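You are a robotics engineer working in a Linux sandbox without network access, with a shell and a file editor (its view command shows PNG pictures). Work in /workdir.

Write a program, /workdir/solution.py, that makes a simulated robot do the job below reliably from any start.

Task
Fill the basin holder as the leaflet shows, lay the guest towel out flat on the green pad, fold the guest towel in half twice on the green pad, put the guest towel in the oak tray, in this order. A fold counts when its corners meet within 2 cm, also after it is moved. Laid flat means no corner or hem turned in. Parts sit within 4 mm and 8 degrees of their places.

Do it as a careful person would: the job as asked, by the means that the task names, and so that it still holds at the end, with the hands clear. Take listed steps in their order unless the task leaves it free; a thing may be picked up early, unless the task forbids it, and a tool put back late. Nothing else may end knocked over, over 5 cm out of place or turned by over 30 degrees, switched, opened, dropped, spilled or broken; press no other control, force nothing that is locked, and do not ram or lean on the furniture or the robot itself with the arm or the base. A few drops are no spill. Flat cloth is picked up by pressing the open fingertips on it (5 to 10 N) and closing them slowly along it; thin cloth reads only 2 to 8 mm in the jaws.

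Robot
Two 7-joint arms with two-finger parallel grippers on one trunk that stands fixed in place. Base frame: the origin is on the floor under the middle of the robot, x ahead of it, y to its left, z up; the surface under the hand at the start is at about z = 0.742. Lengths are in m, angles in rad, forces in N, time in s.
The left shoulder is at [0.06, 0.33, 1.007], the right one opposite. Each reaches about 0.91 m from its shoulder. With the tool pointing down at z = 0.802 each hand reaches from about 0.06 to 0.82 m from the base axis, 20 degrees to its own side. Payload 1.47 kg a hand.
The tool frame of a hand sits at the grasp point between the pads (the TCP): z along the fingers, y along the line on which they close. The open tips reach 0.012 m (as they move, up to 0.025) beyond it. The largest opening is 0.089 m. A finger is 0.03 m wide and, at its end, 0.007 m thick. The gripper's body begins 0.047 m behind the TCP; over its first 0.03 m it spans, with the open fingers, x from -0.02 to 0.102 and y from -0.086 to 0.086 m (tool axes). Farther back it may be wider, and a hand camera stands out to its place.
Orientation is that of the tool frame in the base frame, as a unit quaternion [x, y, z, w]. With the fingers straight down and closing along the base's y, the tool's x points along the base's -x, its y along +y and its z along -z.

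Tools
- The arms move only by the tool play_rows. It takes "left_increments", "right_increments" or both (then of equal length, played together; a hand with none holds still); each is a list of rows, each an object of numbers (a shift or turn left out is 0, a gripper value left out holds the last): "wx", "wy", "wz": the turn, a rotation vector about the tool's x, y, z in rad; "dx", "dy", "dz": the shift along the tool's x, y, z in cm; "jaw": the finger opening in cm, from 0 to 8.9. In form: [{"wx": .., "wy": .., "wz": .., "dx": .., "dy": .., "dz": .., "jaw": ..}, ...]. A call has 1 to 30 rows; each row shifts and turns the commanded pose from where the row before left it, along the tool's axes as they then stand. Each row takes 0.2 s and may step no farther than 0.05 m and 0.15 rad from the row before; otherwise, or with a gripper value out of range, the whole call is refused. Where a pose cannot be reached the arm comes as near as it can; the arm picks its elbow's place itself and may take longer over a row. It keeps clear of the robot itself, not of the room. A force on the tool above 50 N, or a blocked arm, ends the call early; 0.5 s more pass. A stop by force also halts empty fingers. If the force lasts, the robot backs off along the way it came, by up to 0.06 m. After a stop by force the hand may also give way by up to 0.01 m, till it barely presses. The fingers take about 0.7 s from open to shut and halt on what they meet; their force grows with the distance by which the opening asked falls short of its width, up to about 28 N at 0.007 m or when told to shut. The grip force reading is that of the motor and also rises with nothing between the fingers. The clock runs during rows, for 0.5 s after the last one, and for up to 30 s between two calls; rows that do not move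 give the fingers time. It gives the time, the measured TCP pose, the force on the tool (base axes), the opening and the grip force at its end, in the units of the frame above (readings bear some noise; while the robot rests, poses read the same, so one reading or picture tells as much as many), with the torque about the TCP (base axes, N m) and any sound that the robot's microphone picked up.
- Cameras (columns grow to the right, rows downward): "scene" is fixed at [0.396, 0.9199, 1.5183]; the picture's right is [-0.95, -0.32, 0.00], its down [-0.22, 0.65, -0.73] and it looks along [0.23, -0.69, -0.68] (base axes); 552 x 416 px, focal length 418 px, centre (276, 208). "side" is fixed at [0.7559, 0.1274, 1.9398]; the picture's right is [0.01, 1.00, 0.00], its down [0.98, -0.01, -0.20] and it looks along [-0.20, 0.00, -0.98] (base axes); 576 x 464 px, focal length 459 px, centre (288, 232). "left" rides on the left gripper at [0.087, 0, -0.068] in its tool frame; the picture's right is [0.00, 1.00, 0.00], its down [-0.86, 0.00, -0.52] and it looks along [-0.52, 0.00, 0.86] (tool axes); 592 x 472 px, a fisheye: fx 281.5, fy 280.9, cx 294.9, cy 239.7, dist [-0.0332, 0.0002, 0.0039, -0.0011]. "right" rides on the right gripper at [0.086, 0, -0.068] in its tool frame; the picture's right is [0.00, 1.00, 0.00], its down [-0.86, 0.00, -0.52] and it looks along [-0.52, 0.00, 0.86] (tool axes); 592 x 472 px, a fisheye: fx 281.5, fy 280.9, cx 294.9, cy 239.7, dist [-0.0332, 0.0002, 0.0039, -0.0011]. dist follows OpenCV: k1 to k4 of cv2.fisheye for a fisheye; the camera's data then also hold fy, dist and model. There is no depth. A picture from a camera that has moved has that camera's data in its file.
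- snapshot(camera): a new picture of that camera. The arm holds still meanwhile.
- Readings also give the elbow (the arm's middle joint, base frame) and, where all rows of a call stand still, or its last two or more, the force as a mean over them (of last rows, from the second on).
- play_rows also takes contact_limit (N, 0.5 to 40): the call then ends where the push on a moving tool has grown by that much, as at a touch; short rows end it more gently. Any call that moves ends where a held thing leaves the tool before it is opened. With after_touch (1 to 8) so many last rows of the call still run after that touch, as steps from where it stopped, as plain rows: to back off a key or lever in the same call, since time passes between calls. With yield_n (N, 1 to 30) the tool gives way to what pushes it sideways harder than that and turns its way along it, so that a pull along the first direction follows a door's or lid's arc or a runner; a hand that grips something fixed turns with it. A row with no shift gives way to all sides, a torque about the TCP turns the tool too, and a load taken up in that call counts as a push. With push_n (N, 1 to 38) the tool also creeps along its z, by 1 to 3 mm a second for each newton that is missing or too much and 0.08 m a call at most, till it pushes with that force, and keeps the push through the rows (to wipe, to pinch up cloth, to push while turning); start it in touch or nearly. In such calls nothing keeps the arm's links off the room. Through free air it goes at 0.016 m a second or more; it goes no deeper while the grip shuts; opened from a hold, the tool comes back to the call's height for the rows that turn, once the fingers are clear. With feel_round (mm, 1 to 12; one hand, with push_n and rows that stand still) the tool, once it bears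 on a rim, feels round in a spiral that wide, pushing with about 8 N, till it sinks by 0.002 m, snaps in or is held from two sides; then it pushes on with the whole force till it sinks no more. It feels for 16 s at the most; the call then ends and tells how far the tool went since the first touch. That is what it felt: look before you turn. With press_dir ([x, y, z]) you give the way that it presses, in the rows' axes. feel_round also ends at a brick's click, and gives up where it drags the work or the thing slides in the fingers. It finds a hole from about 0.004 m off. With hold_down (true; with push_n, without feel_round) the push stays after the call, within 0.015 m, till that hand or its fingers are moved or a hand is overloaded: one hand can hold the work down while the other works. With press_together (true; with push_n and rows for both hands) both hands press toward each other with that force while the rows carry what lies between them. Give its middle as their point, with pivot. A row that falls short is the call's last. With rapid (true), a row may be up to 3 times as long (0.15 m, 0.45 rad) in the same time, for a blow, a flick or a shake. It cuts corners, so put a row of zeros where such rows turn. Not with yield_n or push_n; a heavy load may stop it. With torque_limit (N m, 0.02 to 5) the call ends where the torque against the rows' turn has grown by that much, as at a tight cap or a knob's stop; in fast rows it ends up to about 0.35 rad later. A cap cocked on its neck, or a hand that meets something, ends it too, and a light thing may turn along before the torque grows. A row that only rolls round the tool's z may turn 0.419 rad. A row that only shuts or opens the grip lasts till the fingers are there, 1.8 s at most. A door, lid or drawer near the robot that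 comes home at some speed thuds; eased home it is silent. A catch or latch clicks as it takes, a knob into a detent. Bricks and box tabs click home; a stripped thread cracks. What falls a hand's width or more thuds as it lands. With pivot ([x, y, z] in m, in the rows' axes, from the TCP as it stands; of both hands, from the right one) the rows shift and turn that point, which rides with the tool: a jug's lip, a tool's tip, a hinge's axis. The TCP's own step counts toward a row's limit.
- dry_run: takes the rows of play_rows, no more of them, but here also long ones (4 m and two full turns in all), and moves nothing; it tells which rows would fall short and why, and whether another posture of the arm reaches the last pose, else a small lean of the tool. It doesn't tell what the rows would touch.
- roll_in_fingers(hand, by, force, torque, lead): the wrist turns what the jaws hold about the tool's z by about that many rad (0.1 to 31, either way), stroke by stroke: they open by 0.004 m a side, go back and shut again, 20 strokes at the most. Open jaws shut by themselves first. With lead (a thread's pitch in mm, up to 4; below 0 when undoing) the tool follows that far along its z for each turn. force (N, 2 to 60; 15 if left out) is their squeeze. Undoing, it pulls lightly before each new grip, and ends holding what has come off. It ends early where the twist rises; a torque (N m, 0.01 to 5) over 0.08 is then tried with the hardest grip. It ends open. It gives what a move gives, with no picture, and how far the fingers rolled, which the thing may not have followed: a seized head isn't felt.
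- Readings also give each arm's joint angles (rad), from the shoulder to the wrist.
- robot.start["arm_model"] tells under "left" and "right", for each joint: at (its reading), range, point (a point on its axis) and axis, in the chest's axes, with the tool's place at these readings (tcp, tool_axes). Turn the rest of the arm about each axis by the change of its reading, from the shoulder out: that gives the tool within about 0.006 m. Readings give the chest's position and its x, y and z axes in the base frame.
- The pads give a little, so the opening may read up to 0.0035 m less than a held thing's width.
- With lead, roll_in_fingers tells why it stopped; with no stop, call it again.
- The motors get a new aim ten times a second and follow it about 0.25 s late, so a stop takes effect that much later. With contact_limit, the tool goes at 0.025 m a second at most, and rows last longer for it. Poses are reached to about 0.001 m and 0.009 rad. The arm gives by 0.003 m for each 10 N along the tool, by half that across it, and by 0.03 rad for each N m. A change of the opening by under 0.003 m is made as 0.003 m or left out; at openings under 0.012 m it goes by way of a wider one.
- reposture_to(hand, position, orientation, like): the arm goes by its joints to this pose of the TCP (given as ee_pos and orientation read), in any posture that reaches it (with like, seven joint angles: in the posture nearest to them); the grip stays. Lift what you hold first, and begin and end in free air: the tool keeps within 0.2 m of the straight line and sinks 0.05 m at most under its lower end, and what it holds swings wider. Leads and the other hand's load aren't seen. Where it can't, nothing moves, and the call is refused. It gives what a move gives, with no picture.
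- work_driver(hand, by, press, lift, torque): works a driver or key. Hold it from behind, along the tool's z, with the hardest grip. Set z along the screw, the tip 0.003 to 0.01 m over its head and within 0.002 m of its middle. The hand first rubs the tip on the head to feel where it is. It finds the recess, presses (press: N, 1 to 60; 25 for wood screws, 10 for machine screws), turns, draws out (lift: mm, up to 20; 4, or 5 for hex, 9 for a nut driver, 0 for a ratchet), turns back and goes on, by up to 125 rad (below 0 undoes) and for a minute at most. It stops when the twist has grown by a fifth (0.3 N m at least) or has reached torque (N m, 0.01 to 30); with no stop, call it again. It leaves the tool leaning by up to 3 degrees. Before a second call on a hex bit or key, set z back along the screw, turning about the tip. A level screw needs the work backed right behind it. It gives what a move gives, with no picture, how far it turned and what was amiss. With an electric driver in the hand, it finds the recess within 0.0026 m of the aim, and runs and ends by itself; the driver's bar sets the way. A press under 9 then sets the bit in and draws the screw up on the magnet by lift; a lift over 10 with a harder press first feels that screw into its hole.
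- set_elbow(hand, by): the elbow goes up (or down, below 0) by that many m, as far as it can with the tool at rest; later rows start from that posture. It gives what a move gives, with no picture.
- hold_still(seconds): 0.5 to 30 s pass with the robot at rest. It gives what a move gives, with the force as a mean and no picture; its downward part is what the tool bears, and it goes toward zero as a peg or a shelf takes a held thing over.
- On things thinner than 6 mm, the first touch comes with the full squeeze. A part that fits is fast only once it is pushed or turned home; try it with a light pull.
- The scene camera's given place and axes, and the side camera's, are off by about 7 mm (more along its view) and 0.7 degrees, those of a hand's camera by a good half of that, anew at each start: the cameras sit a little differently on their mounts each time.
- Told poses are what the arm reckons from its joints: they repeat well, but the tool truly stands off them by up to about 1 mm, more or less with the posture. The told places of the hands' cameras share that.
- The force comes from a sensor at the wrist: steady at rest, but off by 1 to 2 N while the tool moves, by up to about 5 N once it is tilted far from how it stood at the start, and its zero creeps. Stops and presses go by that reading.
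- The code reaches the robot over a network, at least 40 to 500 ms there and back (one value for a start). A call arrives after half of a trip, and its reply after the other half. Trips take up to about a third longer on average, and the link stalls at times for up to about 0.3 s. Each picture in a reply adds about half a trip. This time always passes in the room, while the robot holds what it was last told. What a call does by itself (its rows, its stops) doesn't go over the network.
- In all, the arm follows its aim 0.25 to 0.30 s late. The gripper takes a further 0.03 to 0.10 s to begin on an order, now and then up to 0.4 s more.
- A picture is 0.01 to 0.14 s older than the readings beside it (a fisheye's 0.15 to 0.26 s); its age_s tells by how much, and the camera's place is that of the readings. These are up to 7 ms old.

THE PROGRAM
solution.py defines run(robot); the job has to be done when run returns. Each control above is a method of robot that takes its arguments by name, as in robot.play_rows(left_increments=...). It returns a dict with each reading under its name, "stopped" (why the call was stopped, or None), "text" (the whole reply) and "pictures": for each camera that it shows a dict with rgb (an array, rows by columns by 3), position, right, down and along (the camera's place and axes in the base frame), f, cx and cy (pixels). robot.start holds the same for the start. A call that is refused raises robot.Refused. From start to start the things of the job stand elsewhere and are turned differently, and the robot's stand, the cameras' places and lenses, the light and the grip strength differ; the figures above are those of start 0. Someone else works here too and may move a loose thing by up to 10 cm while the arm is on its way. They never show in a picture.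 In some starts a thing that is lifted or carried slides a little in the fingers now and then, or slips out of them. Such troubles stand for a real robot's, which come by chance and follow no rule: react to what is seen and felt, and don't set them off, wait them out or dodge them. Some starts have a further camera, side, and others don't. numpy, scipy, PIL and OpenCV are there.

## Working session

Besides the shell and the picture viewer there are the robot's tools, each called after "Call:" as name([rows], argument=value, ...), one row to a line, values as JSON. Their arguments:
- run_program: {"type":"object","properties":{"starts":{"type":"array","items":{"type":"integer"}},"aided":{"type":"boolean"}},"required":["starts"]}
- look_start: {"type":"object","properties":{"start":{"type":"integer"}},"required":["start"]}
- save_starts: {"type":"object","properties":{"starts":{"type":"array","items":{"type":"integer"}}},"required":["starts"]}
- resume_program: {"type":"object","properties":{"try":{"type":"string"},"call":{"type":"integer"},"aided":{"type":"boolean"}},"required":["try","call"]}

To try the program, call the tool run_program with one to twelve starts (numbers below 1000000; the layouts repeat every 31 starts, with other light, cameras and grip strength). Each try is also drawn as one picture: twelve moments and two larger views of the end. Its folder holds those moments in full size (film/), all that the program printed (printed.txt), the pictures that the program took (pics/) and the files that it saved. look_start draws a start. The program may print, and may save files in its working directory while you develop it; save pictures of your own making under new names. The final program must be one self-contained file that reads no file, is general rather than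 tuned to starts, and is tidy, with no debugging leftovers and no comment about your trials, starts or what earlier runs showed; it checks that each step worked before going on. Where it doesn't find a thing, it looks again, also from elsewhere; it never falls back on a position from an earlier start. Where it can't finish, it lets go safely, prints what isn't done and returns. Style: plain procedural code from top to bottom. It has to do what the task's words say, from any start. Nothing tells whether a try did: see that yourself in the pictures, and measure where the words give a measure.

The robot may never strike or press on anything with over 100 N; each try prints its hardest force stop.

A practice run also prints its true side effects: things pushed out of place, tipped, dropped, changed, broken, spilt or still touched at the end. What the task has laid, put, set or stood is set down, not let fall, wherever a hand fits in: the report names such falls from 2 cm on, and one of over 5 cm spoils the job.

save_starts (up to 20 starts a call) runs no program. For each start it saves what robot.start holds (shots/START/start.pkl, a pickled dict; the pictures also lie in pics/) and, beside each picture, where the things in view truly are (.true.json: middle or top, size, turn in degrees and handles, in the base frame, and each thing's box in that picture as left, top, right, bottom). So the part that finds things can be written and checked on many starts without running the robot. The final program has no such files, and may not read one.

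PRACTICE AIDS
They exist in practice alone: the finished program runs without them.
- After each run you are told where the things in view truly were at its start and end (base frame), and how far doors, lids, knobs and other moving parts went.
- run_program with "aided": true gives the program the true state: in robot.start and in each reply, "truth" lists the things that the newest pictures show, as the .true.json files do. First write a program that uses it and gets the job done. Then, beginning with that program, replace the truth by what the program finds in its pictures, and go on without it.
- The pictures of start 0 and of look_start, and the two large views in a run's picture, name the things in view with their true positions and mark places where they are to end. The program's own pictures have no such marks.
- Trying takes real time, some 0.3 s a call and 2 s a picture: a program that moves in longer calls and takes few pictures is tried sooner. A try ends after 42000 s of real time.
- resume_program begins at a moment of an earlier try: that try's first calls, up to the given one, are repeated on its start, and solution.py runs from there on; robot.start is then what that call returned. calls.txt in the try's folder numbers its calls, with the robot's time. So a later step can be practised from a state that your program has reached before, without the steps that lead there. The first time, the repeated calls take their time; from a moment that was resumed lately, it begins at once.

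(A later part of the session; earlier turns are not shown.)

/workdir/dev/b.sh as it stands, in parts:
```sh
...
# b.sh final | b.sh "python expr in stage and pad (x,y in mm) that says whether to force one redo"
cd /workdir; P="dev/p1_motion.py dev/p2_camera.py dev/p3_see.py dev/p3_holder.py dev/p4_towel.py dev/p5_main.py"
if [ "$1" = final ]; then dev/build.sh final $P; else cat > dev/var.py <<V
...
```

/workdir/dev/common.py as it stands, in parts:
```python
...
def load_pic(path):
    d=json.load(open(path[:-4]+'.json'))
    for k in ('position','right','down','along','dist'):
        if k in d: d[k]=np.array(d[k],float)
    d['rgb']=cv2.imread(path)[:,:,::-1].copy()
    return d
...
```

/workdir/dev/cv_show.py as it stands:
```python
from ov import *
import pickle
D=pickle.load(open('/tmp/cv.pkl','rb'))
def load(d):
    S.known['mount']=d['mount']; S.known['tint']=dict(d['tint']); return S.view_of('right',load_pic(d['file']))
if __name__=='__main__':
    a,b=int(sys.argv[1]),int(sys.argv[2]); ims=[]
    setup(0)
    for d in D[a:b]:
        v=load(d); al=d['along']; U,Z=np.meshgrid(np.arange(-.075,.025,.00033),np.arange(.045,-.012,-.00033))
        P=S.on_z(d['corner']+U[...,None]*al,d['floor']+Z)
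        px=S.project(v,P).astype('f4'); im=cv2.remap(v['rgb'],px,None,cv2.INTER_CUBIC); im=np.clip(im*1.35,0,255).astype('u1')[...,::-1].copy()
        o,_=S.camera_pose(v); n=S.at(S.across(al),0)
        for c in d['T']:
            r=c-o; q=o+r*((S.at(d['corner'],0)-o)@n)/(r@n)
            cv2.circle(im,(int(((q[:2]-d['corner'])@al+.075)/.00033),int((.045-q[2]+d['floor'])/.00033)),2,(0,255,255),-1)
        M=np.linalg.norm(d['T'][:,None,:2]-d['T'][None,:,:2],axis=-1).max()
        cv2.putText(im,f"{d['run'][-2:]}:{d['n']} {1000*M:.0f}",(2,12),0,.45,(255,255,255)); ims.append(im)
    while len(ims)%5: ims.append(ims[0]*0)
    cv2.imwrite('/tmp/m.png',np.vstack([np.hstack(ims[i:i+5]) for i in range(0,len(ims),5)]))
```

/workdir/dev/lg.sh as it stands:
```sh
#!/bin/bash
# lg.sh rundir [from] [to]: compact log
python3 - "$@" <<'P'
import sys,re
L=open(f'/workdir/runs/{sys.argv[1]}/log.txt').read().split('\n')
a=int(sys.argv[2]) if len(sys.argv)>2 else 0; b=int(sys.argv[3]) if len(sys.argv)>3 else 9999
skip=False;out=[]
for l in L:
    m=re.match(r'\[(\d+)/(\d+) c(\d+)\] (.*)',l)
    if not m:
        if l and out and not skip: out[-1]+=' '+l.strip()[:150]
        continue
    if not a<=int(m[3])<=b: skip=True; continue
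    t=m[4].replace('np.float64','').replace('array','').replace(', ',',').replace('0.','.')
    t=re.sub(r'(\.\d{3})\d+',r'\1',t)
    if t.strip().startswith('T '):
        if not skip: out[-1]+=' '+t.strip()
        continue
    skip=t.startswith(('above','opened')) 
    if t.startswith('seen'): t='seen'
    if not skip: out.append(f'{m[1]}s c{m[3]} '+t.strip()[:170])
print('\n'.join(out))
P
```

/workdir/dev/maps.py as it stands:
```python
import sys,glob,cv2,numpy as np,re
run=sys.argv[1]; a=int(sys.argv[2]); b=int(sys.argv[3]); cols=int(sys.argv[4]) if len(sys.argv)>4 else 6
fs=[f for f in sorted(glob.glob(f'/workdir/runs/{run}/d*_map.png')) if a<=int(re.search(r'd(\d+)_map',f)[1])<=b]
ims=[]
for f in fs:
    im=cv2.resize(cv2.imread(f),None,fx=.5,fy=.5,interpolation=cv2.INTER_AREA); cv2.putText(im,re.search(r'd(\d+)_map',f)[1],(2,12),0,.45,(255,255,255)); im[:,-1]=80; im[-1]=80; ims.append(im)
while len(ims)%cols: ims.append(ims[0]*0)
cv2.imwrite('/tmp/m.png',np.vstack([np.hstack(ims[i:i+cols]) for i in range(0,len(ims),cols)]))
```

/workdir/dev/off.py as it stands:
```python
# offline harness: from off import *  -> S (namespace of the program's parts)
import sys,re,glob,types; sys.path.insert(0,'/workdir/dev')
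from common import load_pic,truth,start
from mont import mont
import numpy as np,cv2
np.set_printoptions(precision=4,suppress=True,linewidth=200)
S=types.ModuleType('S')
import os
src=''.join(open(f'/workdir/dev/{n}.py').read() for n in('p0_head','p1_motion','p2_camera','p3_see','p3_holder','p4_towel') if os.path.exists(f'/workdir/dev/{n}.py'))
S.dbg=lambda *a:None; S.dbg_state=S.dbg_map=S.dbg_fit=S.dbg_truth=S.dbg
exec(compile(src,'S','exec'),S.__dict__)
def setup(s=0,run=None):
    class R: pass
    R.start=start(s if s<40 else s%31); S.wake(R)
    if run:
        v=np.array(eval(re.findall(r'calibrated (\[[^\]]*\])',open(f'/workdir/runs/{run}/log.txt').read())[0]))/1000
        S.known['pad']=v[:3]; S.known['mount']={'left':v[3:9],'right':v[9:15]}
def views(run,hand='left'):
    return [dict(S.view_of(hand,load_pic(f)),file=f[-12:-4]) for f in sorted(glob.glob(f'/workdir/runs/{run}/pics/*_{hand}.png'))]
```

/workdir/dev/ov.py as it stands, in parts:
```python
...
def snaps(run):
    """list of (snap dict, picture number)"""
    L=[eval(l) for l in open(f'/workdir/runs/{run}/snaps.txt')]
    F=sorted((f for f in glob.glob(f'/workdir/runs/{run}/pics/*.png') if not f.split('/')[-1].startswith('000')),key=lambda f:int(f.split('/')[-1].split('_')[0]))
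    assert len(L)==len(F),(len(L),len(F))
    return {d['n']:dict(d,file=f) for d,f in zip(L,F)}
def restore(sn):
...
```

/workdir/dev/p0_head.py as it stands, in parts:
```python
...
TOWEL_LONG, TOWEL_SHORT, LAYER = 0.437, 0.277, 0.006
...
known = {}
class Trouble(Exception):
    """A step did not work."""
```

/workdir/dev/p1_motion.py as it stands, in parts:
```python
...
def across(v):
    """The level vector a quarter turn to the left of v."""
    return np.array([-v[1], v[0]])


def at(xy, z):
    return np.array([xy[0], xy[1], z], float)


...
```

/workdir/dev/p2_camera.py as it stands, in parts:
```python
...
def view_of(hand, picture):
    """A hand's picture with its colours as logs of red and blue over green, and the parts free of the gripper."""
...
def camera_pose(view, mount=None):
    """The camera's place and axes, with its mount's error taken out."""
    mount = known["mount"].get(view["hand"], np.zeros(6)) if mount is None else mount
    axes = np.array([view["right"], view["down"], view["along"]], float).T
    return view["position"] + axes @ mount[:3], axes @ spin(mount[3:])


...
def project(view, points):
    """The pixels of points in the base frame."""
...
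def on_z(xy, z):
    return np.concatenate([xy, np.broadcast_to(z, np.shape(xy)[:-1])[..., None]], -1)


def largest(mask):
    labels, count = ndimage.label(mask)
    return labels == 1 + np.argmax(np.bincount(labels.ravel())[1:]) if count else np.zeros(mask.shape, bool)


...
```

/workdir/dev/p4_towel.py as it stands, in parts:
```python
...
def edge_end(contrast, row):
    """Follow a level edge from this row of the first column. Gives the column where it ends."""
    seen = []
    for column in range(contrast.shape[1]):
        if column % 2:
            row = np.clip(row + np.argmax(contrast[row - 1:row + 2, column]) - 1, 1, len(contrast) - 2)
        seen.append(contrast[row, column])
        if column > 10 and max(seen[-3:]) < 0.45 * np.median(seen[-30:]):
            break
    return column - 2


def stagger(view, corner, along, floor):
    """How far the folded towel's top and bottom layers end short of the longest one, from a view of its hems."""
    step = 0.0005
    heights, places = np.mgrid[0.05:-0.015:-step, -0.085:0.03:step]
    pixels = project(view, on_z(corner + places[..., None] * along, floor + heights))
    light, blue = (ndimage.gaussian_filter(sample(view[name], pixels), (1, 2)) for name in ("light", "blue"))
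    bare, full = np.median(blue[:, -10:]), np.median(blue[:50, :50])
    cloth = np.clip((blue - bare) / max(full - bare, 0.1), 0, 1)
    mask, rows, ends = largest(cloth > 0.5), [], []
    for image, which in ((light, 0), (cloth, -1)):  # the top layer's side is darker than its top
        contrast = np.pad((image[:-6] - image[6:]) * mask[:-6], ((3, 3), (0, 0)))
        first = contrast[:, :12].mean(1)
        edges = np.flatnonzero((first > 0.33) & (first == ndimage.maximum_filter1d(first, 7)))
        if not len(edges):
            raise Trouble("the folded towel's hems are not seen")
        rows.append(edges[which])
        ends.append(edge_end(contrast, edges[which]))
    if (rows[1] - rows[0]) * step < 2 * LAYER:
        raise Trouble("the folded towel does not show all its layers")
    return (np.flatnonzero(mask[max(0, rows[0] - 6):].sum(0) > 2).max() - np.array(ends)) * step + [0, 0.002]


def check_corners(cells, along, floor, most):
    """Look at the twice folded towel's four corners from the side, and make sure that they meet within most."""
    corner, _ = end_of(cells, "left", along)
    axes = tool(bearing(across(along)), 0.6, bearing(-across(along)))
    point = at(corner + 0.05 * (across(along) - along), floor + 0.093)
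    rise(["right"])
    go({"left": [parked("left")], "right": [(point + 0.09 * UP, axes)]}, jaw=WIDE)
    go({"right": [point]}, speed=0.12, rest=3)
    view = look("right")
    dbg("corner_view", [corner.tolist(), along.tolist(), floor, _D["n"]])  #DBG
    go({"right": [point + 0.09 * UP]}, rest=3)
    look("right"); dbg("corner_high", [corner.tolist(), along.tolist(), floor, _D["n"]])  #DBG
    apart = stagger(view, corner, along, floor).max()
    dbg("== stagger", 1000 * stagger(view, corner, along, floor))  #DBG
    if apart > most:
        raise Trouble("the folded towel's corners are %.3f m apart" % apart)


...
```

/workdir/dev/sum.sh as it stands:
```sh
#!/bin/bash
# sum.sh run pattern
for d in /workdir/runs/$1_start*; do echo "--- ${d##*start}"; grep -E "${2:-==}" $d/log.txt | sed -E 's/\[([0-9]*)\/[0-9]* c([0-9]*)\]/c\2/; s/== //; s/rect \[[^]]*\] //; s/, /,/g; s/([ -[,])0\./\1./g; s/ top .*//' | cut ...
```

```bash
cd /workdir; dev/lg.sh 025_start55 212 232 | cut -c1-260; python3 dev/maps.py 025_start55 200 232 4; ls runs/025_start55/pics | sed -n '60,90p' | tr '\n' ' '
```

```text
443s c214 seen T [[.421,.107,.76],[.417,.11,.756],[.396,-.32,.748],[.389,-.308,.761]] .51 .764
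443s c214 == fold1 rect [.475,-.11] -.078 .436 .153 pair [4,-3,4] pair [-7,12,13] open .51 top .764
455s c217 shut r[.447,-.283,.771] F[-.5,-4.2,5.0] o14.0 T [[.421,.107,.76],[.417,.11,.756],[.405,-.295,.75],[.396,-.287,.778]] .49 .778
461s c221 seen T [[.409,.053,.755],[.415,.072,.753],[.487,-.325,.77],[.393,-.287,.965]] .39 .965
461s c221 tail [.412 .074] [ .993 -.122] [ .447 -.283]
467s c223 over r[.467,.036,.799] F[.4,.2,.3] o14.0 T [[.409,.054,.753],[.415,.072,.753],[.505,-.146,.779],[.415,.037,.802]] .28 .802
478s c230 seen T [[.408,.054,.751],[.414,.073,.751],[.501,-.119,.776],[.421,.078,.752]] .28 .797
478s c230 == fold2 rect [.47,-.055] -.204 .257 .157 open .28 top .797
478s c230 TROUBLE the folded towel measures .257 by .157 m
098_left.png 104_left.json 104_left.png 108_left.json 108_left.png 110_left.json 110_left.png 114_left.json 114_left.png 119_left.json 119_left.png 122_left.json 122_left.png 127_left.json 127_left.png 133_left.json 133_left.png 136_left.json 136_left.png 138_left.json 138_left.png 140_left.json 140_left.png 146_left.json 146_left.png 150_left.json 150_left.png 152_left.json 152_left.png 155_left.json 155_left.png 
```

View /tmp/m.png

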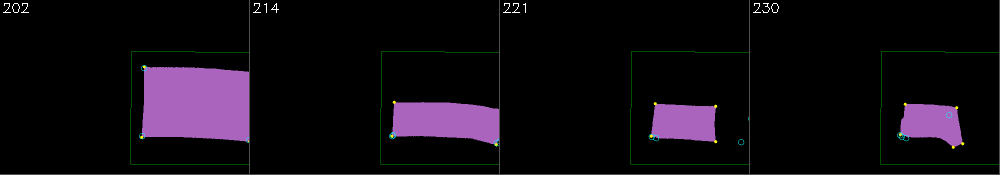

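```bash
cd /workdir; for d in runs/025_start*; do echo -n "${d##*start}: "; python3 - $d <<'E'
import re,sys
out=[]
for l in open(sys.argv[1]+'/log.txt'):
    m=re.match(r'\[(\d+)/\d+ c(\d+)\] (.*)',l)
    if not m: continue
    t,c,s=m.groups()
    if s.startswith('spot'): out.append(f'@{t}')
    elif s.startswith('shake'): out.append('SHAKE'+s.split()[1][1:]+f'(c{c})')
    elif s.startswith('tail at'): out.append('t'+s.split()[2])
    elif s.startswith('long edge') and 'None' not in s:
        x='LE'+s.split()[2][1:]
        if not out or out[-1]!=x: out.append(x)
    elif s.startswith('pluck'): out.append('pluck')
    elif s.startswith('MISSED'): out.append('miss')
    elif s.startswith('placed?'): out.append('P?')
    elif s.startswith('== flat'): out.append(f'FLAT@{t}')
    elif s.startswith('== tray'): out.append(f'TRAY@{t}')
    elif s.startswith('== SOME'): out.append('some')
    elif s.startswith('TROUBLE') and any(o.startswith('@') for o in out): out.append('!'+s[8:22].replace(' ','_'))
print(' '.join(out))
E
done
```

```text
38: @276 SHAKE.27(c158) t0.074 LE.96 P? FLAT@387 TRAY@484 !forced pluck SHAKE.25(c281) t0.004 SHAKE.22(c297) t0.058 LE.01 P? FLAT@677 TRAY@774
43: @238 SHAKE.26(c138) t0.054 LE.54 P? FLAT@353 !forced pluck SHAKE.42(c238) t0.046 LE.97 P? FLAT@565 TRAY@663
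50: @236 SHAKE.25(c130) t0.057 LE.01 P? FLAT@358 TRAY@464 !forced pluck SHAKE.36(c255) t0.057 LE.95 P? FLAT@636 TRAY@742
55: @312 SHAKE.26(c160) t0.069 !the_towel_show LE.76 P? FLAT@419 !the_folded_tow SHAKE.28(c234) t-0.079 SHAKE.32(c250) t0.071 LE.99 P? FLAT@652 TRAY@761
63: @310 SHAKE.26(c141) t0.07 LE.0 miss !a_pinch_caught LE.75 P? LE.98 P? FLAT@495 TRAY@608 !forced pluck SHAKE.17(c287) t-0.17 pluck SHAKE.33(c316) t0.01 SHAKE.31(c332) t0.002 SHAKE.34(c348) t0.042 LE.94 P? FLAT@962 TRAY@1075
67: @307 SHAKE.24(c176) t0.027 SHAKE.72(c210) t0.045 SHAKE.46(c246) t0.053 LE.96 P? FLAT@569 TRAY@657
71: @309 SHAKE.25(c150) t0.057 LE.96 P? FLAT@427 TRAY@522
75: @265 SHAKE.26(c158) t0.073 LE.62 SHAKE.93(c207) t0.049 SHAKE.46(c242) t0.055 LE.96 P? FLAT@576 !forced pluck SHAKE.44(c342) t0.019 SHAKE.26(c358) t0.057 SHAKE.57(c393) t0.037 P? FLAT@875 TRAY@970
82: @220 SHAKE.23(c140) t-0.17 SHAKE.31(c156) t0.009 SHAKE.22(c172) t0.019 SHAKE.29(c188) t0.085 SHAKE.46(c223) t0.047 LE.92 P? FLAT@523 !the_folded_tow pluck LE.58 SHAKE.53(c337) t0.019 SHAKE.31(c353) t-0.069 SHAKE.33(c369) t0.009 SHAKE.24(c385) t0.063 SHAKE.46(c419) t0.067 LE.84 P? FLAT@958 !the_folded_tow
85: @296 SHAKE.26(c148) t0.052 LE.44 LE.36 SHAKE.88(c212) t0.048 LE.99 P? FLAT@555 TRAY@659
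88: @290 SHAKE.26(c148) t0.055 LE.02 LE.0 P? FLAT@440 TRAY@548 !the_folded_tow pluck SHAKE.22(c286) t0.001 SHAKE.34(c302) t0.077 SHAKE.47(c336) t0.057 LE.95 P? FLAT@844 TRAY@951
92: @392 SHAKE.26(c192) t0.056 LE.95 P? FLAT@516 TRAY@619
```

```bash
cd /workdir; for d in runs/025_start*; do grep -E "flat\?|placed\?|== flat" $d/log.txt | sed -E 's/\[([0-9]*)\/[0-9]* c([0-9]*)\]/c\2/; s/0\.([0-9])/.\1/g; s/rect \[[^]]*\]//' | awk -v n=${d##*start} '{if($2=="flat?"){printf "\n%s %s",n,$0} else if($2=="placed?"){$1="";printf "%s",$0} else {printf " FLAT"}}'; done | cut -c1-170
```

```text
38 c192 flat? [.434 .382] [.279 .262] [.323 .234] [.432 .297]
38 c207 flat? [.442 .433] [.279 .283] [.437 .277] [.443 .289] placed? [-.17 .129 -.237 .213 .237] FLAT
38 c331 flat? [.439 .428] [.28  .264] [.404 .271] [.437 .288]
38 c345 flat? [.438 .437] [.28 .28] [.436 .277] [.442 .286] placed? [-.155 .132 -.227 .213 .237] FLAT
43 c172 flat? [.415 .392] [.281 .276] [.408 .262] [.428 .296]
43 c187 flat? [.439 .432] [.28  .281] [.434 .276] [.44  .288] placed? [-.202 .084 -.235 .204 .236] FLAT
43 c272 flat? [.435 .372] [.283 .272] [.399 .249] [.433 .299]
43 c287 flat? [.437 .438] [.281 .279] [.436 .278] [.442 .286] placed? [-.208 .078 -.225 .216 .236] FLAT
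50 c165 flat? [.439 .404] [.278 .281] [.415 .261] [.437 .296]
50 c180 flat? [.44  .436] [.281 .282] [.439 .279] [.443 .287] placed? [-.208 .08 -.227 .214 .395] FLAT
50 c289 flat? [.434 .408] [.28 .23] [.386 .229] [.442 .283]
50 c304 flat? [.435 .436] [.285 .28 ] [.438 .277] [.443 .286] placed? [-.206 .08 -.228 .214 .395] FLAT
55 c202 flat? [.436 .433] [.281 .28 ] [.432 .278] [.442 .288] placed? [-.133 .164 -.23 .21 .238] FLAT
55 c284 flat? [.438 .387] [.279 .259] [.402 .25 ] [.435 .292]
55 c299 flat? [.435 .435] [.28  .281] [.436 .278] [.443 .285] placed? [-.117 .167 -.224 .218 .238] FLAT
63 c175 flat? [.439 .408] [.278 .257] [.399 .258] [.436 .293]
63 c184 flat? [.429 .425] [.266 .232] [.38  .225] [.441 .293]
63 c199 flat? [.436 .435] [.279 .286] [.434 .276] [.443 .29 ] placed? [-.251 .063 -.245 .209 .264]
63 c214 flat? [.44  .437] [.283 .281] [.436 .278] [.442 .287] placed? [-.217 .069 -.225 .215 .264] FLAT
63 c384 flat? [.432 .39 ] [.282 .272] [.403 .251] [.431 .297]
63 c398 flat? [.436 .435] [.281 .283] [.436 .278] [.44  .288] placed? [-.217 .069 -.223 .215 .264] FLAT
67 c280 flat? [.435 .385] [.281 .231] [.395 .205] [.438 .283]
67 c296 flat? [.437 .435] [.28  .283] [.438 .278] [.444 .284] placed? [-.209 .074 -.224 .219 .238] FLAT
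71 c184 flat? [.436 .377] [.281 .264] [.396 .242] [.433 .293]
71 c200 flat? [.437 .439] [.284 .282] [.439 .278] [.445 .287] placed? [-.117 .17 -.224 .218 .237] FLAT
75 c192 flat? [.399 .41 ] [.28  .234] [.364 .223] [.417 .292]
75 c207 flat? [.433 .336] [.277 .296] [.375 .193] [.44  .281]
75 c278 flat? [.435 .408] [.282 .185] [.333 .195] [.44  .281]
75 c292 flat? [.44  .438] [.279 .281] [.436 .278] [.442 .286] placed? [-.204 .081 -.225 .216 .278] FLAT
75 c428 flat? [.435 .432] [.27  .277] [.426 .277] [.436 .289] placed? [-.203 .084 -.238 .198 .278] FLAT
82 c257 flat? [.434 .426] [.237 .278] [.381 .248] [.429 .29 ]
82 c272 flat? [.439 .434] [.28 .28] [.438 .278] [.443 .286] placed? [-.216 .068 -.224 .218 .235] FLAT
82 c453 flat? [.428 .302] [.226 .235] [.329 .18 ] [.424 .273]
82 c468 flat? [.434 .435] [.278 .283] [.438 .279] [.442 .286] placed? [-.212 .072 -.222 .218 .235] FLAT
85 c198 flat? [.419 .36 ] [.273 .29 ] [.371 .159] [.433 .282]
85 c246 flat? [.438 .39 ] [.276 .278] [.406 .258] [.436 .299]
85 c260 flat? [.44  .436] [.281 .281] [.436 .277] [.441 .287] placed? [-.221 .068 -.221 .221 .238] FLAT
88 c183 flat? [.441 .403] [.282 .279] [.418 .261] [.439 .297]
88 c198 flat? [.438 .405] [.283 .275] [.419 .258] [.436 .295]
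88 c212 flat? [.433 .436] [.281 .28 ] [.436 .278] [.442 .287] placed? [-.214 .072 -.224 .216 .263] FLAT
88 c370 flat? [.434 .384] [.234 .282] [.396 .229] [.434 .288]
88 c385 flat? [.435 .437] [.282 .283] [.436 .278] [.442 .287] placed? [-.214 .072 -.222 .218 .263] FLAT
92 c227 flat? [.435 .38 ] [.281 .259] [.395 .248] [.434 .292]
92 c242 flat? [.435 .436] [.279 .278] [.434 .278] [.44  .286] placed? [-.205 .079 -.225 .213 .238] FLAT
```

```bash
cd /workdir/dev; cat > t_pic.py <<'E'
from ov import *
run=sys.argv[1]; sn=snaps(run); ims=[]
for n in map(int,sys.argv[2:]):
    im=cv2.imread(sn[n]['file']); ims.append(np.clip(im*1.2,0,255).astype('u1'))
cv2.imwrite('/tmp/m.png',np.hstack(ims))
E
python3 t_pic.py 025_start75 427 428
```

```text
(no output)
```

View /tmp/m.png

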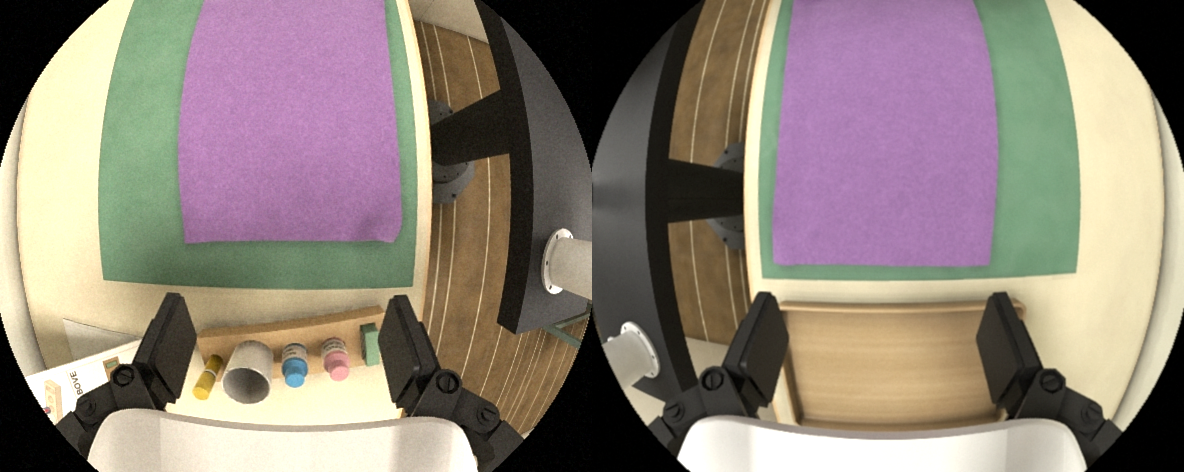

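```bash
cd /workdir/dev; cat > cv_data.py <<'E'
# collect corner views -> /tmp/cv.pkl
from ov import *
import pickle
out=[]
for d in sorted(glob.glob('/workdir/runs/02[4-9]_start*')+glob.glob('/workdir/runs/0[3-9]?_start*')):
    run=d.split('/')[-1]
    if not os.path.exists(d+'/log.txt'): continue
    log=open(d+'/log.txt').read()
    C=[eval(x) for x in re.findall(r'corner_view (\[.*\])',log)]
    if not C: continue
    try: setup(int(run.split('start')[1]),run); sn=snaps(run)
    except Exception as e: print(run,e); continue
    for corner,along,floor,n in C:
        prev=[k for k in sn if k<n and 'right' in sn[k]['file']][-3:]
        for k in prev: restore(sn[k])
        v=restore(sn[n])
        T=None
        for k in sorted(k for k in sn if k<=n):
            for t in sn[k]['truth']:
                if t['name']=='guest towel': T=np.array(t['own_corners'])
        out.append(dict(run=run,n=n,corner=np.array(corner),along=np.array(along),floor=floor,file=sn[n]['file'],T=T,mount=dict(S.known['mount']),tint=dict(S.known['tint']),high=sn.get(n+2,{}).get('file') if 'corner_high' in log else None))
pickle.dump(out,open('/tmp/cv.pkl','wb')); print(len(out))
E
python3 cv_data.py; cat > cv_two.py <<'E'
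from cv_show import *
setup(0); ims=[]
sel=[d for d in D if d['high'] and (d['floor']>.745)==(sys.argv[1]=='tray')][int(sys.argv[2]):int(sys.argv[3])]
for d in sel:
    v=load(d); al=d['along']; U,Z=np.meshgrid(np.arange(-.06,.02,.0003),np.arange(.04,-.01,-.0003))
    px=S.project(v,S.on_z(d['corner']+U[...,None]*al,d['floor']+Z)).astype('f4'); a=np.clip(cv2.remap(v['rgb'],px,None,cv2.INTER_CUBIC)*1.35,0,255).astype('u1')[...,::-1].copy()
    o,_=S.camera_pose(v); n=S.at(S.across(al),0)
    for c in d['T']:
        r=c-o; q=o+r*((S.at(d['corner'],0)-o)@n)/(r@n)
        cv2.circle(a,(int(((q[:2]-d['corner'])@al+.06)/.0003),int((.04-q[2]+d['floor'])/.0003)),1,(0,255,255),-1)
    M=np.linalg.norm(d['T'][:,None,:2]-d['T'][None,:,:2],axis=-1).max()
    try: r=np.rint(1000*S.stagger(v,d['corner'],al,d['floor'])).astype(int)
    except S.Trouble as t: r='x'
    cv2.putText(a,f"{d['run'][-2:]}:{d['n']} {1000*M:.0f} {r}",(2,12),0,.45,(255,255,255))
    v=S.view_of('right',load_pic(d['high']))
    U,W=np.meshgrid(np.arange(-.06,.02,.0003),np.arange(-.04,.02,.0003)); z=d['floor']+.022
    px=S.project(v,S.on_z(d['corner']+U[...,None]*al+W[...,None]*S.across(al),z)).astype('f4'); b=np.clip(cv2.remap(v['rgb'],px,None,cv2.INTER_CUBIC)*1.35,0,255).astype('u1')[...,::-1].copy()
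    ims.append(np.vstack([a,b]))
while len(ims)%5: ims.append(ims[0]*0)
cv2.imwrite('/tmp/m.png',np.vstack([np.hstack(ims[i:i+5]) for i in range(0,len(ims),5)]))
E
python3 cv_two.py tray 0 15
```

```text
68
```

View /tmp/m.png

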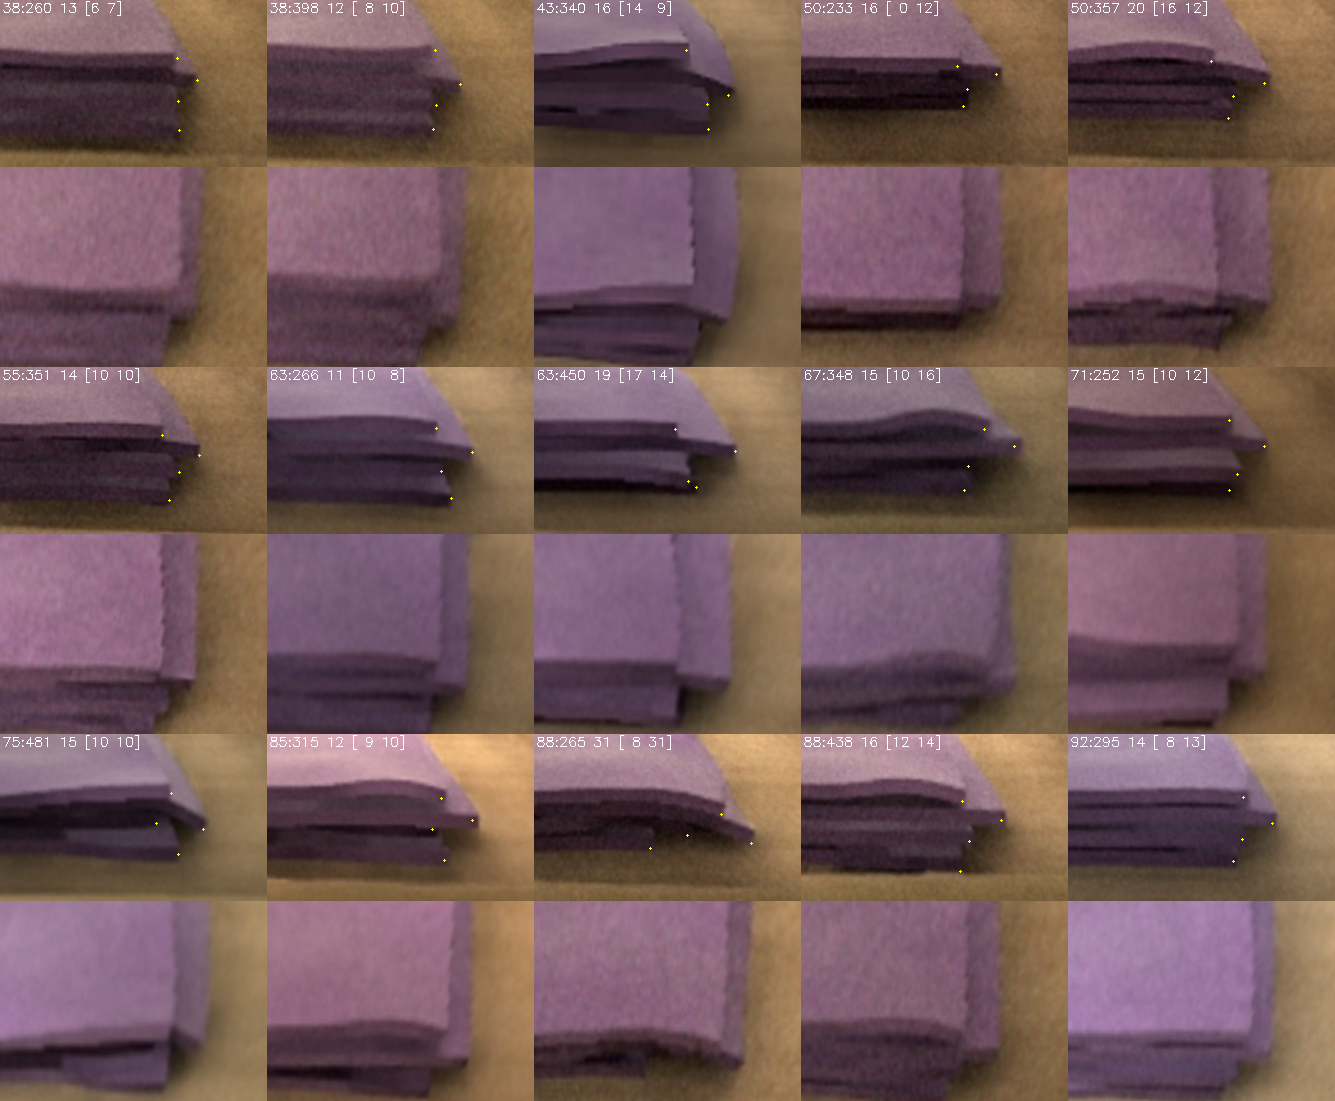

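```bash
cd /workdir; sed -i 's/; s\/(\[ -\[,\])0\\.\/\\1.\/g//' dev/sum.sh; cat dev/sum.sh | tail -1; grep -A1 -E "c26[0-9]\]|c27[0-3]\]" runs/025_start85/log.txt | grep -v "^--" | cut -c1-200 | tail -22; cd dev; python3 cv_two.py pad 0 20; cp /tmp/m.png /tmp/m2.png; python3 t_pic.py 025_start85 272 273
```

```text
for d in /workdir/runs/$1_start*; do echo "--- ${d##*start}"; grep -E "${2:-==}" $d/log.txt | sed -E 's/\[([0-9]*)\/[0-9]* c([0-9]*)\]/c\2/; s/== //; s/rect \[[^]]*\] //; s/, /,/g; s/ top .*//' | cut -c1-${3:-140}; done
[555/3120 c260] seen l[0.606, 0.154, 0.974] F[-0.2, 0.4, -0.3] o88.5 r[0.605, -0.265, 0.975] F[0.1, 0.1, 0.6] o87.6
[555/3120 c260]       T [[.736,.17,.748],[.462,.163,.755],[.467,-.268,.754],[.743,-.266,.745]] 1.0 0.755 
[555/3120 c260] flat? [0.44  0.436] [0.281 0.281] [0.436 0.277] [0.441 0.287]
[555/3120 c260] placed? [-0.221  0.068 -0.221  0.221  0.238]
[555/3120 c260] == flat rect [0.603, -0.049] 0.016 0.441 0.287 pair [-274, -7, 7] pair [-276, -2, 9] open 1.0 top 0.755
[564/3183 c263] shut l[0.698, 0.138, 0.772] F[4.5, 0.1, 5.8] o5.1 r[0.704, -0.246, 0.77] F[5.1, 0.5, 5.7] o4.8
[564/3183 c263]       T [[.696,.166,.745],[.462,.163,.755],[.467,-.268,.754],[.702,-.265,.745]] 0.93 0.762 
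[568/3243 c265] over l[0.494, 0.134, 0.786] F[0.1, 0.0, 0.4] o4.8 r[0.497, -0.24, 0.785] F[0.1, 0.2, 0.4] o4.8
[568/3243 c265]       T [[.495,.165,.763],[.462,.163,.755],[.467,-.268,.754],[.498,-.26,.761]] 0.5 0.776 
[579/3312 c273] seen l[0.608, 0.156, 0.979] F[0.0, 0.2, -0.1] o87.6 r[0.606, -0.264, 0.975] F[0.1, 0.1, 0.6] o87.6
[579/3312 c273]       T [[.477,.161,.768],[.46,.164,.75],[.465,-.268,.748],[.46,-.256,.759]] 0.51 0.769 
[579/3312 c273] == fold1 rect [0.533, -0.05] -0.010 0.443 0.148 pair [17, -3, 18] pair [-5, 12, 11] open 0.51 top 0.769
[589/3377 c276] shut r[0.518, -0.229, 0.772] F[-0.5, -4.8, 5.9] o8.1
```

View /tmp/m2.png

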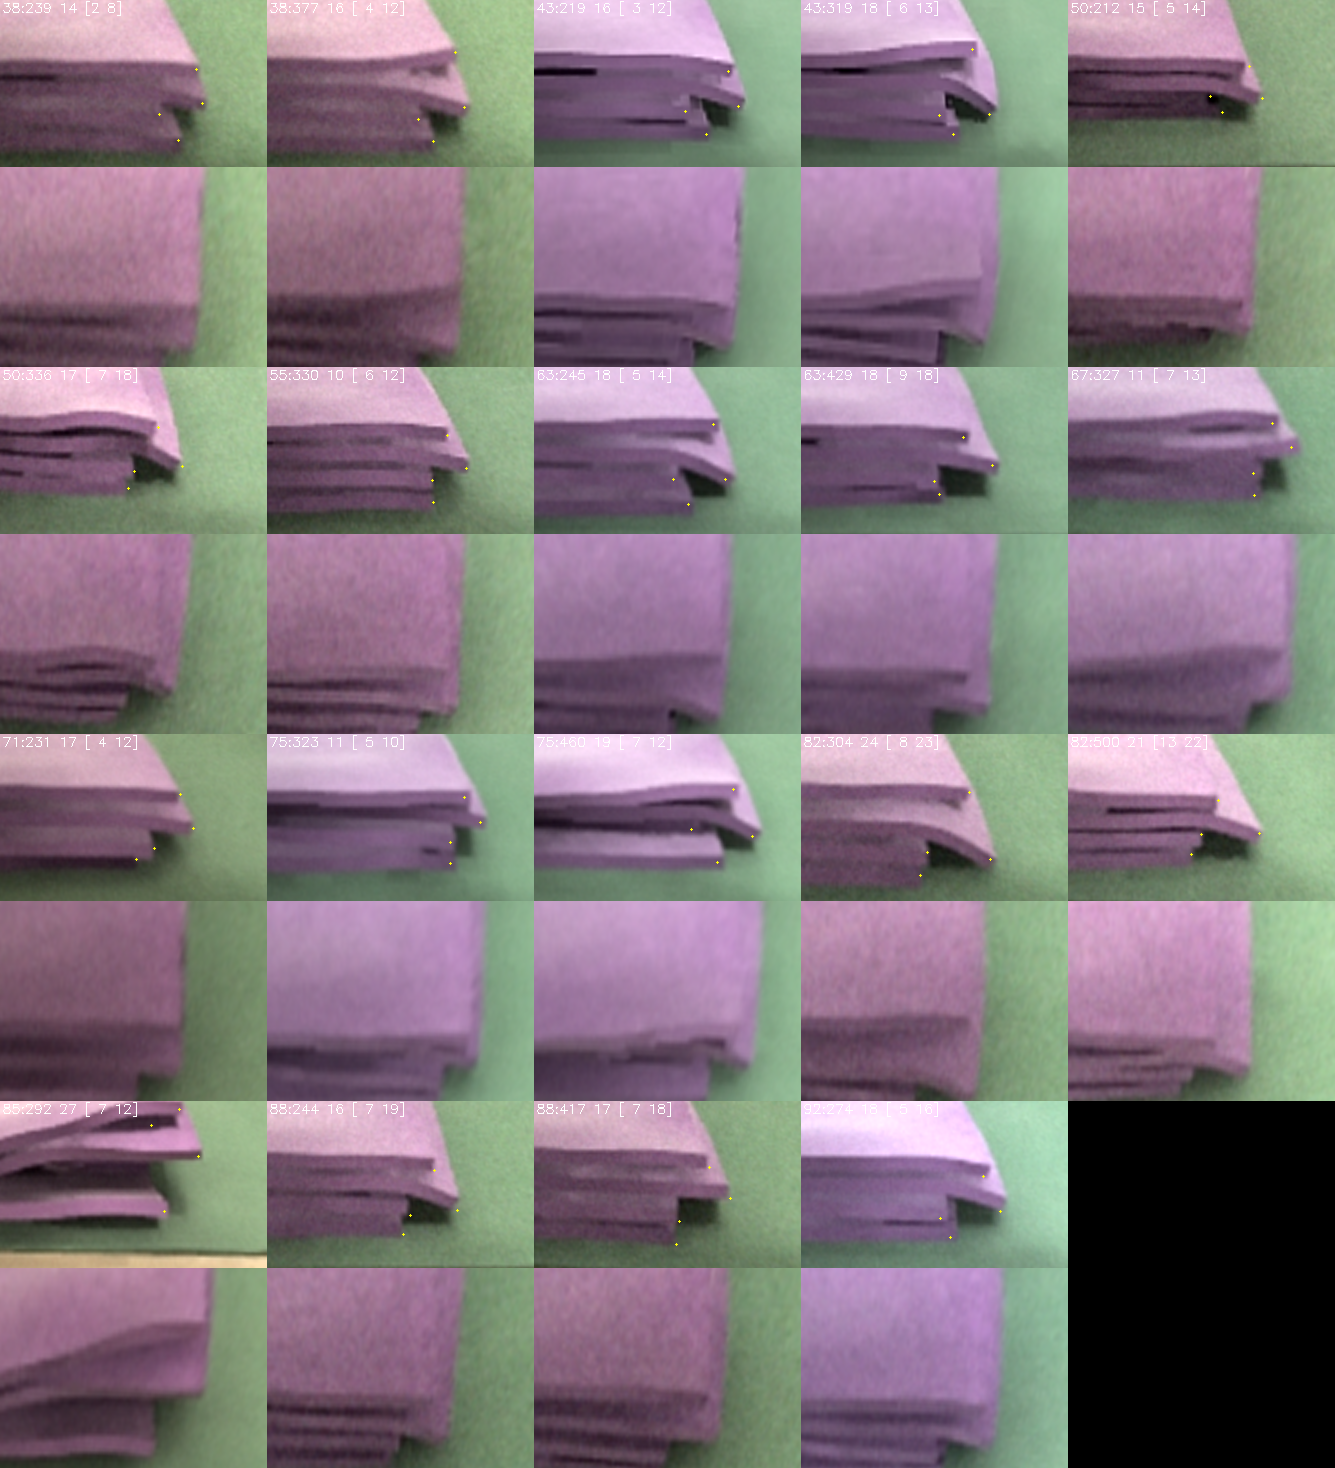

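View /tmp/m.png

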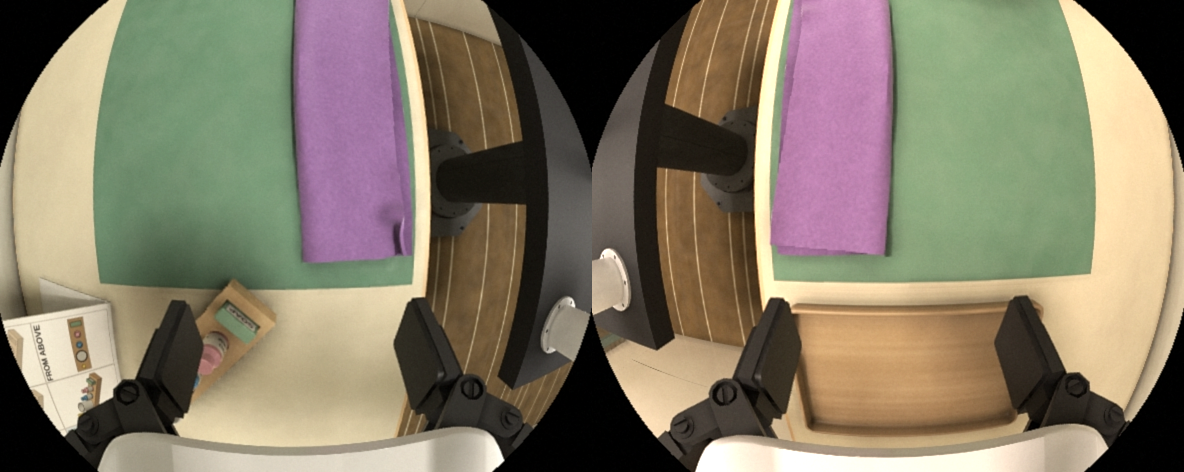

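```bash
cd /workdir/dev; python3 - <<'E'
s=open('p4_towel.py').read()
s=s.replace('"""Follow a level edge from this row of the first column. Gives the column where it ends."""','"""Follow a level edge from this row of the first column. Gives the row and the column where it ends."""')
s=s.replace("    return column - 2\n","    return row, column - 2\n")
old=s[s.index("    mask, rows, ends = largest(cloth > 0.5)"):s.index("def check_corners")]
new='''    mask, ends = largest(cloth > 0.5), []
    for image, which in ((light, 0), (cloth, -1)):  # the top layer's side is darker than its top
        contrast = np.pad((image[:-6] - image[6:]) * mask[:-6], ((3, 3), (0, 0)))
        first = contrast[:, :12].mean(1)
        edges = np.flatnonzero((first > 0.33) & (first == ndimage.maximum_filter1d(first, 7)))
        if not len(edges):
            raise Trouble("the folded towel's hems are not seen")
        ends.append((edges[which], *edge_end(contrast, edges[which])))
    first_rows, last_rows, columns = np.transpose(ends)
    known["thick"] = np.diff(first_rows)[0] * step, np.diff(last_rows)[0] * step  #DBG
    if np.diff(first_rows)[0] * step < 2 * LAYER:
        raise Trouble("the folded towel does not show all its layers")
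    return (np.flatnonzero(mask[max(0, first_rows[0] - 6):].sum(0) > 2).max() - columns) * step + [0, 0.002]


'''
open('p4_towel.py','w').write(s.replace(old,new))
E
cat > t_stag.py <<'E'
from cv_show import *
setup(0); out=[]
for d in D:
    v=load(d); al=d['along']; S.known['thick']=(0,0)
    try: r=np.rint(1000*S.stagger(v,d['corner'],al,d['floor'])).astype(int)
    except S.Trouble as t: r=str(t)[-12:]
    T=d['T'][np.argsort(d['T'][:,2])]; u=T[:,:2]@al; w=T[:,:2]@S.across(al); M=np.linalg.norm(T[:,None,:2]-T[None,:,:2],axis=-1).max()
    out.append((S.known['thick'][1],f"{d['run'][2]}/{d['run'][-2:]}:{d['n']} {'tray' if d['floor']>.745 else 'pad '} MAX {1000*M:.0f} along {1000*np.ptp(u):.0f} side {np.rint(1000*(w[0]-w[1:])).astype(int)} dz {1000*np.ptp(T[:,2]):.0f} seen {r} thick {np.rint(1000*np.array(S.known['thick']))}"))
for _,l in sorted(out): print(l)
E
python3 t_stag.py
```

```text
4/44:247 tray MAX 83 along 82 side [-16 -10 -18] dz 7 seen l its layers thick [5. 4.]
4/61:467 tray MAX 212 along 168 side [-124 -128 -139] dz 12 seen l its layers thick [4. 6.]
5/50:233 tray MAX 16 along 14 side [-1 -2 -9] dz 17 seen [ 0 12] thick [16. 12.]
5/88:265 tray MAX 31 along 31 side [ 3  0 -3] dz 12 seen [ 8 31] thick [20. 14.]
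4/34:228 pad  MAX 16 along 16 side [ 2 -1 -5] dz 14 seen [ 4 16] thick [20. 14.]
4/74:258 tray MAX 20 along 13 side [ 1  9 -6] dz 16 seen [ 0 10] thick [20. 16.]
4/32:222 pad  MAX 27 along 27 side [-12 -10  -6] dz 15 seen [14 26] thick [20. 16.]
4/32:362 pad  MAX 29 along 27 side [-14  -5  -7] dz 14 seen [18 28] thick [19. 16.]
4/44:380 tray MAX 17 along 17 side [-3  1  2] dz 17 seen [18  7] thick [16. 16.]
4/36:406 pad  MAX 20 along 20 side [ 2  0 -3] dz 15 seen [ 7 18] thick [22. 17.]
5/50:212 pad  MAX 15 along 15 side [-2 -5 -6] dz 17 seen [ 5 14] thick [20. 17.]
4/44:226 pad  MAX 15 along 14 side [-6 -4 -2] dz 17 seen [ 6 14] thick [22. 18.]
4/86:306 tray MAX 12 along 12 side [-2 -5 -4] dz 17 seen [ 7 14] thick [22. 18.]
4/32:484 pad  MAX 27 along 27 side [-4 -1  2] dz 16 seen [20 24] thick [22. 18.]
4/36:281 tray MAX 39 along 37 side [ 8 14  0] dz 17 seen [5 2] thick [21. 18.]
4/39:419 tray MAX 15 along 13 side [-1  6 -2] dz 17 seen [ 0 12] thick [24. 18.]
4/74:237 pad  MAX 17 along 15 side [ 8  1 -1] dz 16 seen [ 5 16] thick [21. 19.]
4/57:266 pad  MAX 31 along 31 side [-4 -5  5] dz 15 seen [16 24] thick [23. 20.]
4/74:409 tray MAX 13 along 13 side [4 5 0] dz 18 seen [10 11] thick [23. 20.]
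4/86:287 pad  MAX 16 along 16 side [-1 -4  0] dz 15 seen [ 2 12] thick [23. 20.]
4/32:382 tray MAX 31 along 30 side [7 4 1] dz 16 seen [14 28] thick [23. 20.]
4/39:400 pad  MAX 18 along 17 side [-1  5  3] dz 14 seen [ 5 14] thick [23. 20.]
5/50:357 tray MAX 20 along 18 side [ 3  4 -4] dz 19 seen [16 12] thick [20. 20.]
5/63:429 pad  MAX 18 along 18 side [-2  1  4] dz 15 seen [ 9 18] thick [25. 20.]
5/63:450 tray MAX 19 along 19 side [-4  4  1] dz 17 seen [17 14] thick [20. 20.]
5/71:231 pad  MAX 17 along 17 side [-5  1  8] dz 16 seen [ 4 12] thick [26. 20.]
5/82:500 pad  MAX 21 along 21 side [ 0  1 -1] dz 17 seen [13 22] thick [24. 20.]
4/32:716 pad  MAX 29 along 29 side [-2 -9  2] dz 16 seen [16 26] thick [22. 21.]
4/44:359 pad  MAX 23 along 23 side [-7  0  4] dz 16 seen [14 20] thick [22. 21.]
5/50:336 pad  MAX 17 along 17 side [ 3  0 -1] dz 19 seen [ 7 18] thick [22. 21.]
4/74:388 pad  MAX 12 along 12 side [2 1 2] dz 17 seen [ 3 14] thick [23. 22.]
4/36:262 pad  MAX 31 along 30 side [ 5 11  3] dz 16 seen [28  5] thick [20. 22.]
4/40:241 tray MAX 17 along 15 side [ 6 -1 -1] dz 20 seen [ 9 16] thick [24. 22.]
5/71:252 tray MAX 15 along 13 side [-2  7  7] dz 18 seen [10 12] thick [23. 22.]
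5/92:274 pad  MAX 18 along 18 side [-1  3  7] dz 14 seen [ 5 16] thick [26. 22.]
5/92:295 tray MAX 14 along 13 side [1 5 4] dz 17 seen [ 8 13] thick [23. 22.]
5/43:219 pad  MAX 16 along 16 side [1 2 6] dz 15 seen [ 3 12] thick [26. 22.]
5/67:348 tray MAX 15 along 15 side [4 1 1] dz 18 seen [10 16] thick [21. 22.]
5/75:481 tray MAX 15 along 15 side [9 9 1] dz 18 seen [10 10] thick [18. 22.]
5/88:244 pad  MAX 16 along 16 side [1 2 5] dz 16 seen [ 7 19] thick [26. 23.]
5/55:351 tray MAX 14 along 12 side [4 8 4] dz 17 seen [10 10] thick [24. 24.]
5/75:323 pad  MAX 11 along 10 side [0 4 3] dz 18 seen [ 5 10] thick [24. 24.]
5/85:315 tray MAX 12 along 11 side [6 2 3] dz 17 seen [ 9 10] thick [20. 24.]
5/88:438 tray MAX 16 along 14 side [6 7 6] dz 17 seen [12 14] thick [24. 24.]
4/40:222 pad  MAX 14 along 13 side [0 4 3] dz 18 seen [ 7 13] thick [24. 24.]
5/75:460 pad  MAX 19 along 19 side [8 9 5] dz 19 seen [ 7 12] thick [22. 24.]
4/39:228 tray MAX 16 along 13 side [7 9 6] dz 16 seen [ 8 13] thick [24. 24.]
4/61:448 pad  MAX 21 along 21 side [4 6 3] dz 18 seen [22  2] thick [24. 24.]
5/63:266 tray MAX 11 along 11 side [5 7 7] dz 17 seen [10  8] thick [25. 24.]
5/38:260 tray MAX 13 along 8 side [ 5 10  7] dz 18 seen [6 7] thick [25. 25.]
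5/55:330 pad  MAX 10 along 10 side [1 2 7] dz 16 seen [ 6 12] thick [26. 25.]
4/86:561 tray MAX 16 along 16 side [ 5 10  7] dz 17 seen [15 10] thick [24. 26.]
5/38:239 pad  MAX 14 along 13 side [2 5 9] dz 16 seen [2 8] thick [26. 26.]
5/67:327 pad  MAX 11 along 11 side [1 0 7] dz 18 seen [ 7 13] thick [22. 26.]
4/39:209 pad  MAX 13 along 13 side [4 5 8] dz 16 seen [ 4 13] thick [26. 26.]
4/40:441 tray MAX 36 along 36 side [ 7 11  7] dz 17 seen [34 12] thick [29. 26.]
4/61:266 tray MAX 26 along 26 side [ 5 12  4] dz 21 seen [28  2] thick [22. 26.]
4/86:542 pad  MAX 17 along 14 side [ 2  8 13] dz 15 seen [ 6 14] thick [27. 26.]
5/88:417 pad  MAX 17 along 16 side [1 4 9] dz 17 seen [ 7 18] thick [26. 26.]
5/38:398 tray MAX 12 along 10 side [ 4  7 10] dz 19 seen [ 8 10] thick [26. 28.]
5/43:340 tray MAX 16 along 14 side [8 2 2] dz 22 seen [14  9] thick [22. 28.]
5/43:319 pad  MAX 18 along 16 side [ 7 -1  8] dz 21 seen [ 6 13] thick [24. 29.]
5/63:245 pad  MAX 18 along 16 side [ 6  2 13] dz 17 seen [ 5 14] thick [28. 29.]
4/40:420 pad  MAX 31 along 31 side [-1  9 13] dz 17 seen [32 12] thick [26. 30.]
4/61:247 pad  MAX 25 along 24 side [ 4 13  9] dz 21 seen [24  2] thick [24. 30.]
5/82:304 pad  MAX 24 along 21 side [ 6  1 16] dz 16 seen [ 8 23] thick [29. 30.]
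5/38:377 pad  MAX 16 along 14 side [ 2  5 12] dz 20 seen [ 4 12] thick [28. 32.]
5/85:292 pad  MAX 27 along 11 side [27  3  9] dz 27 seen [ 7 12] thick [22. 35.]
```

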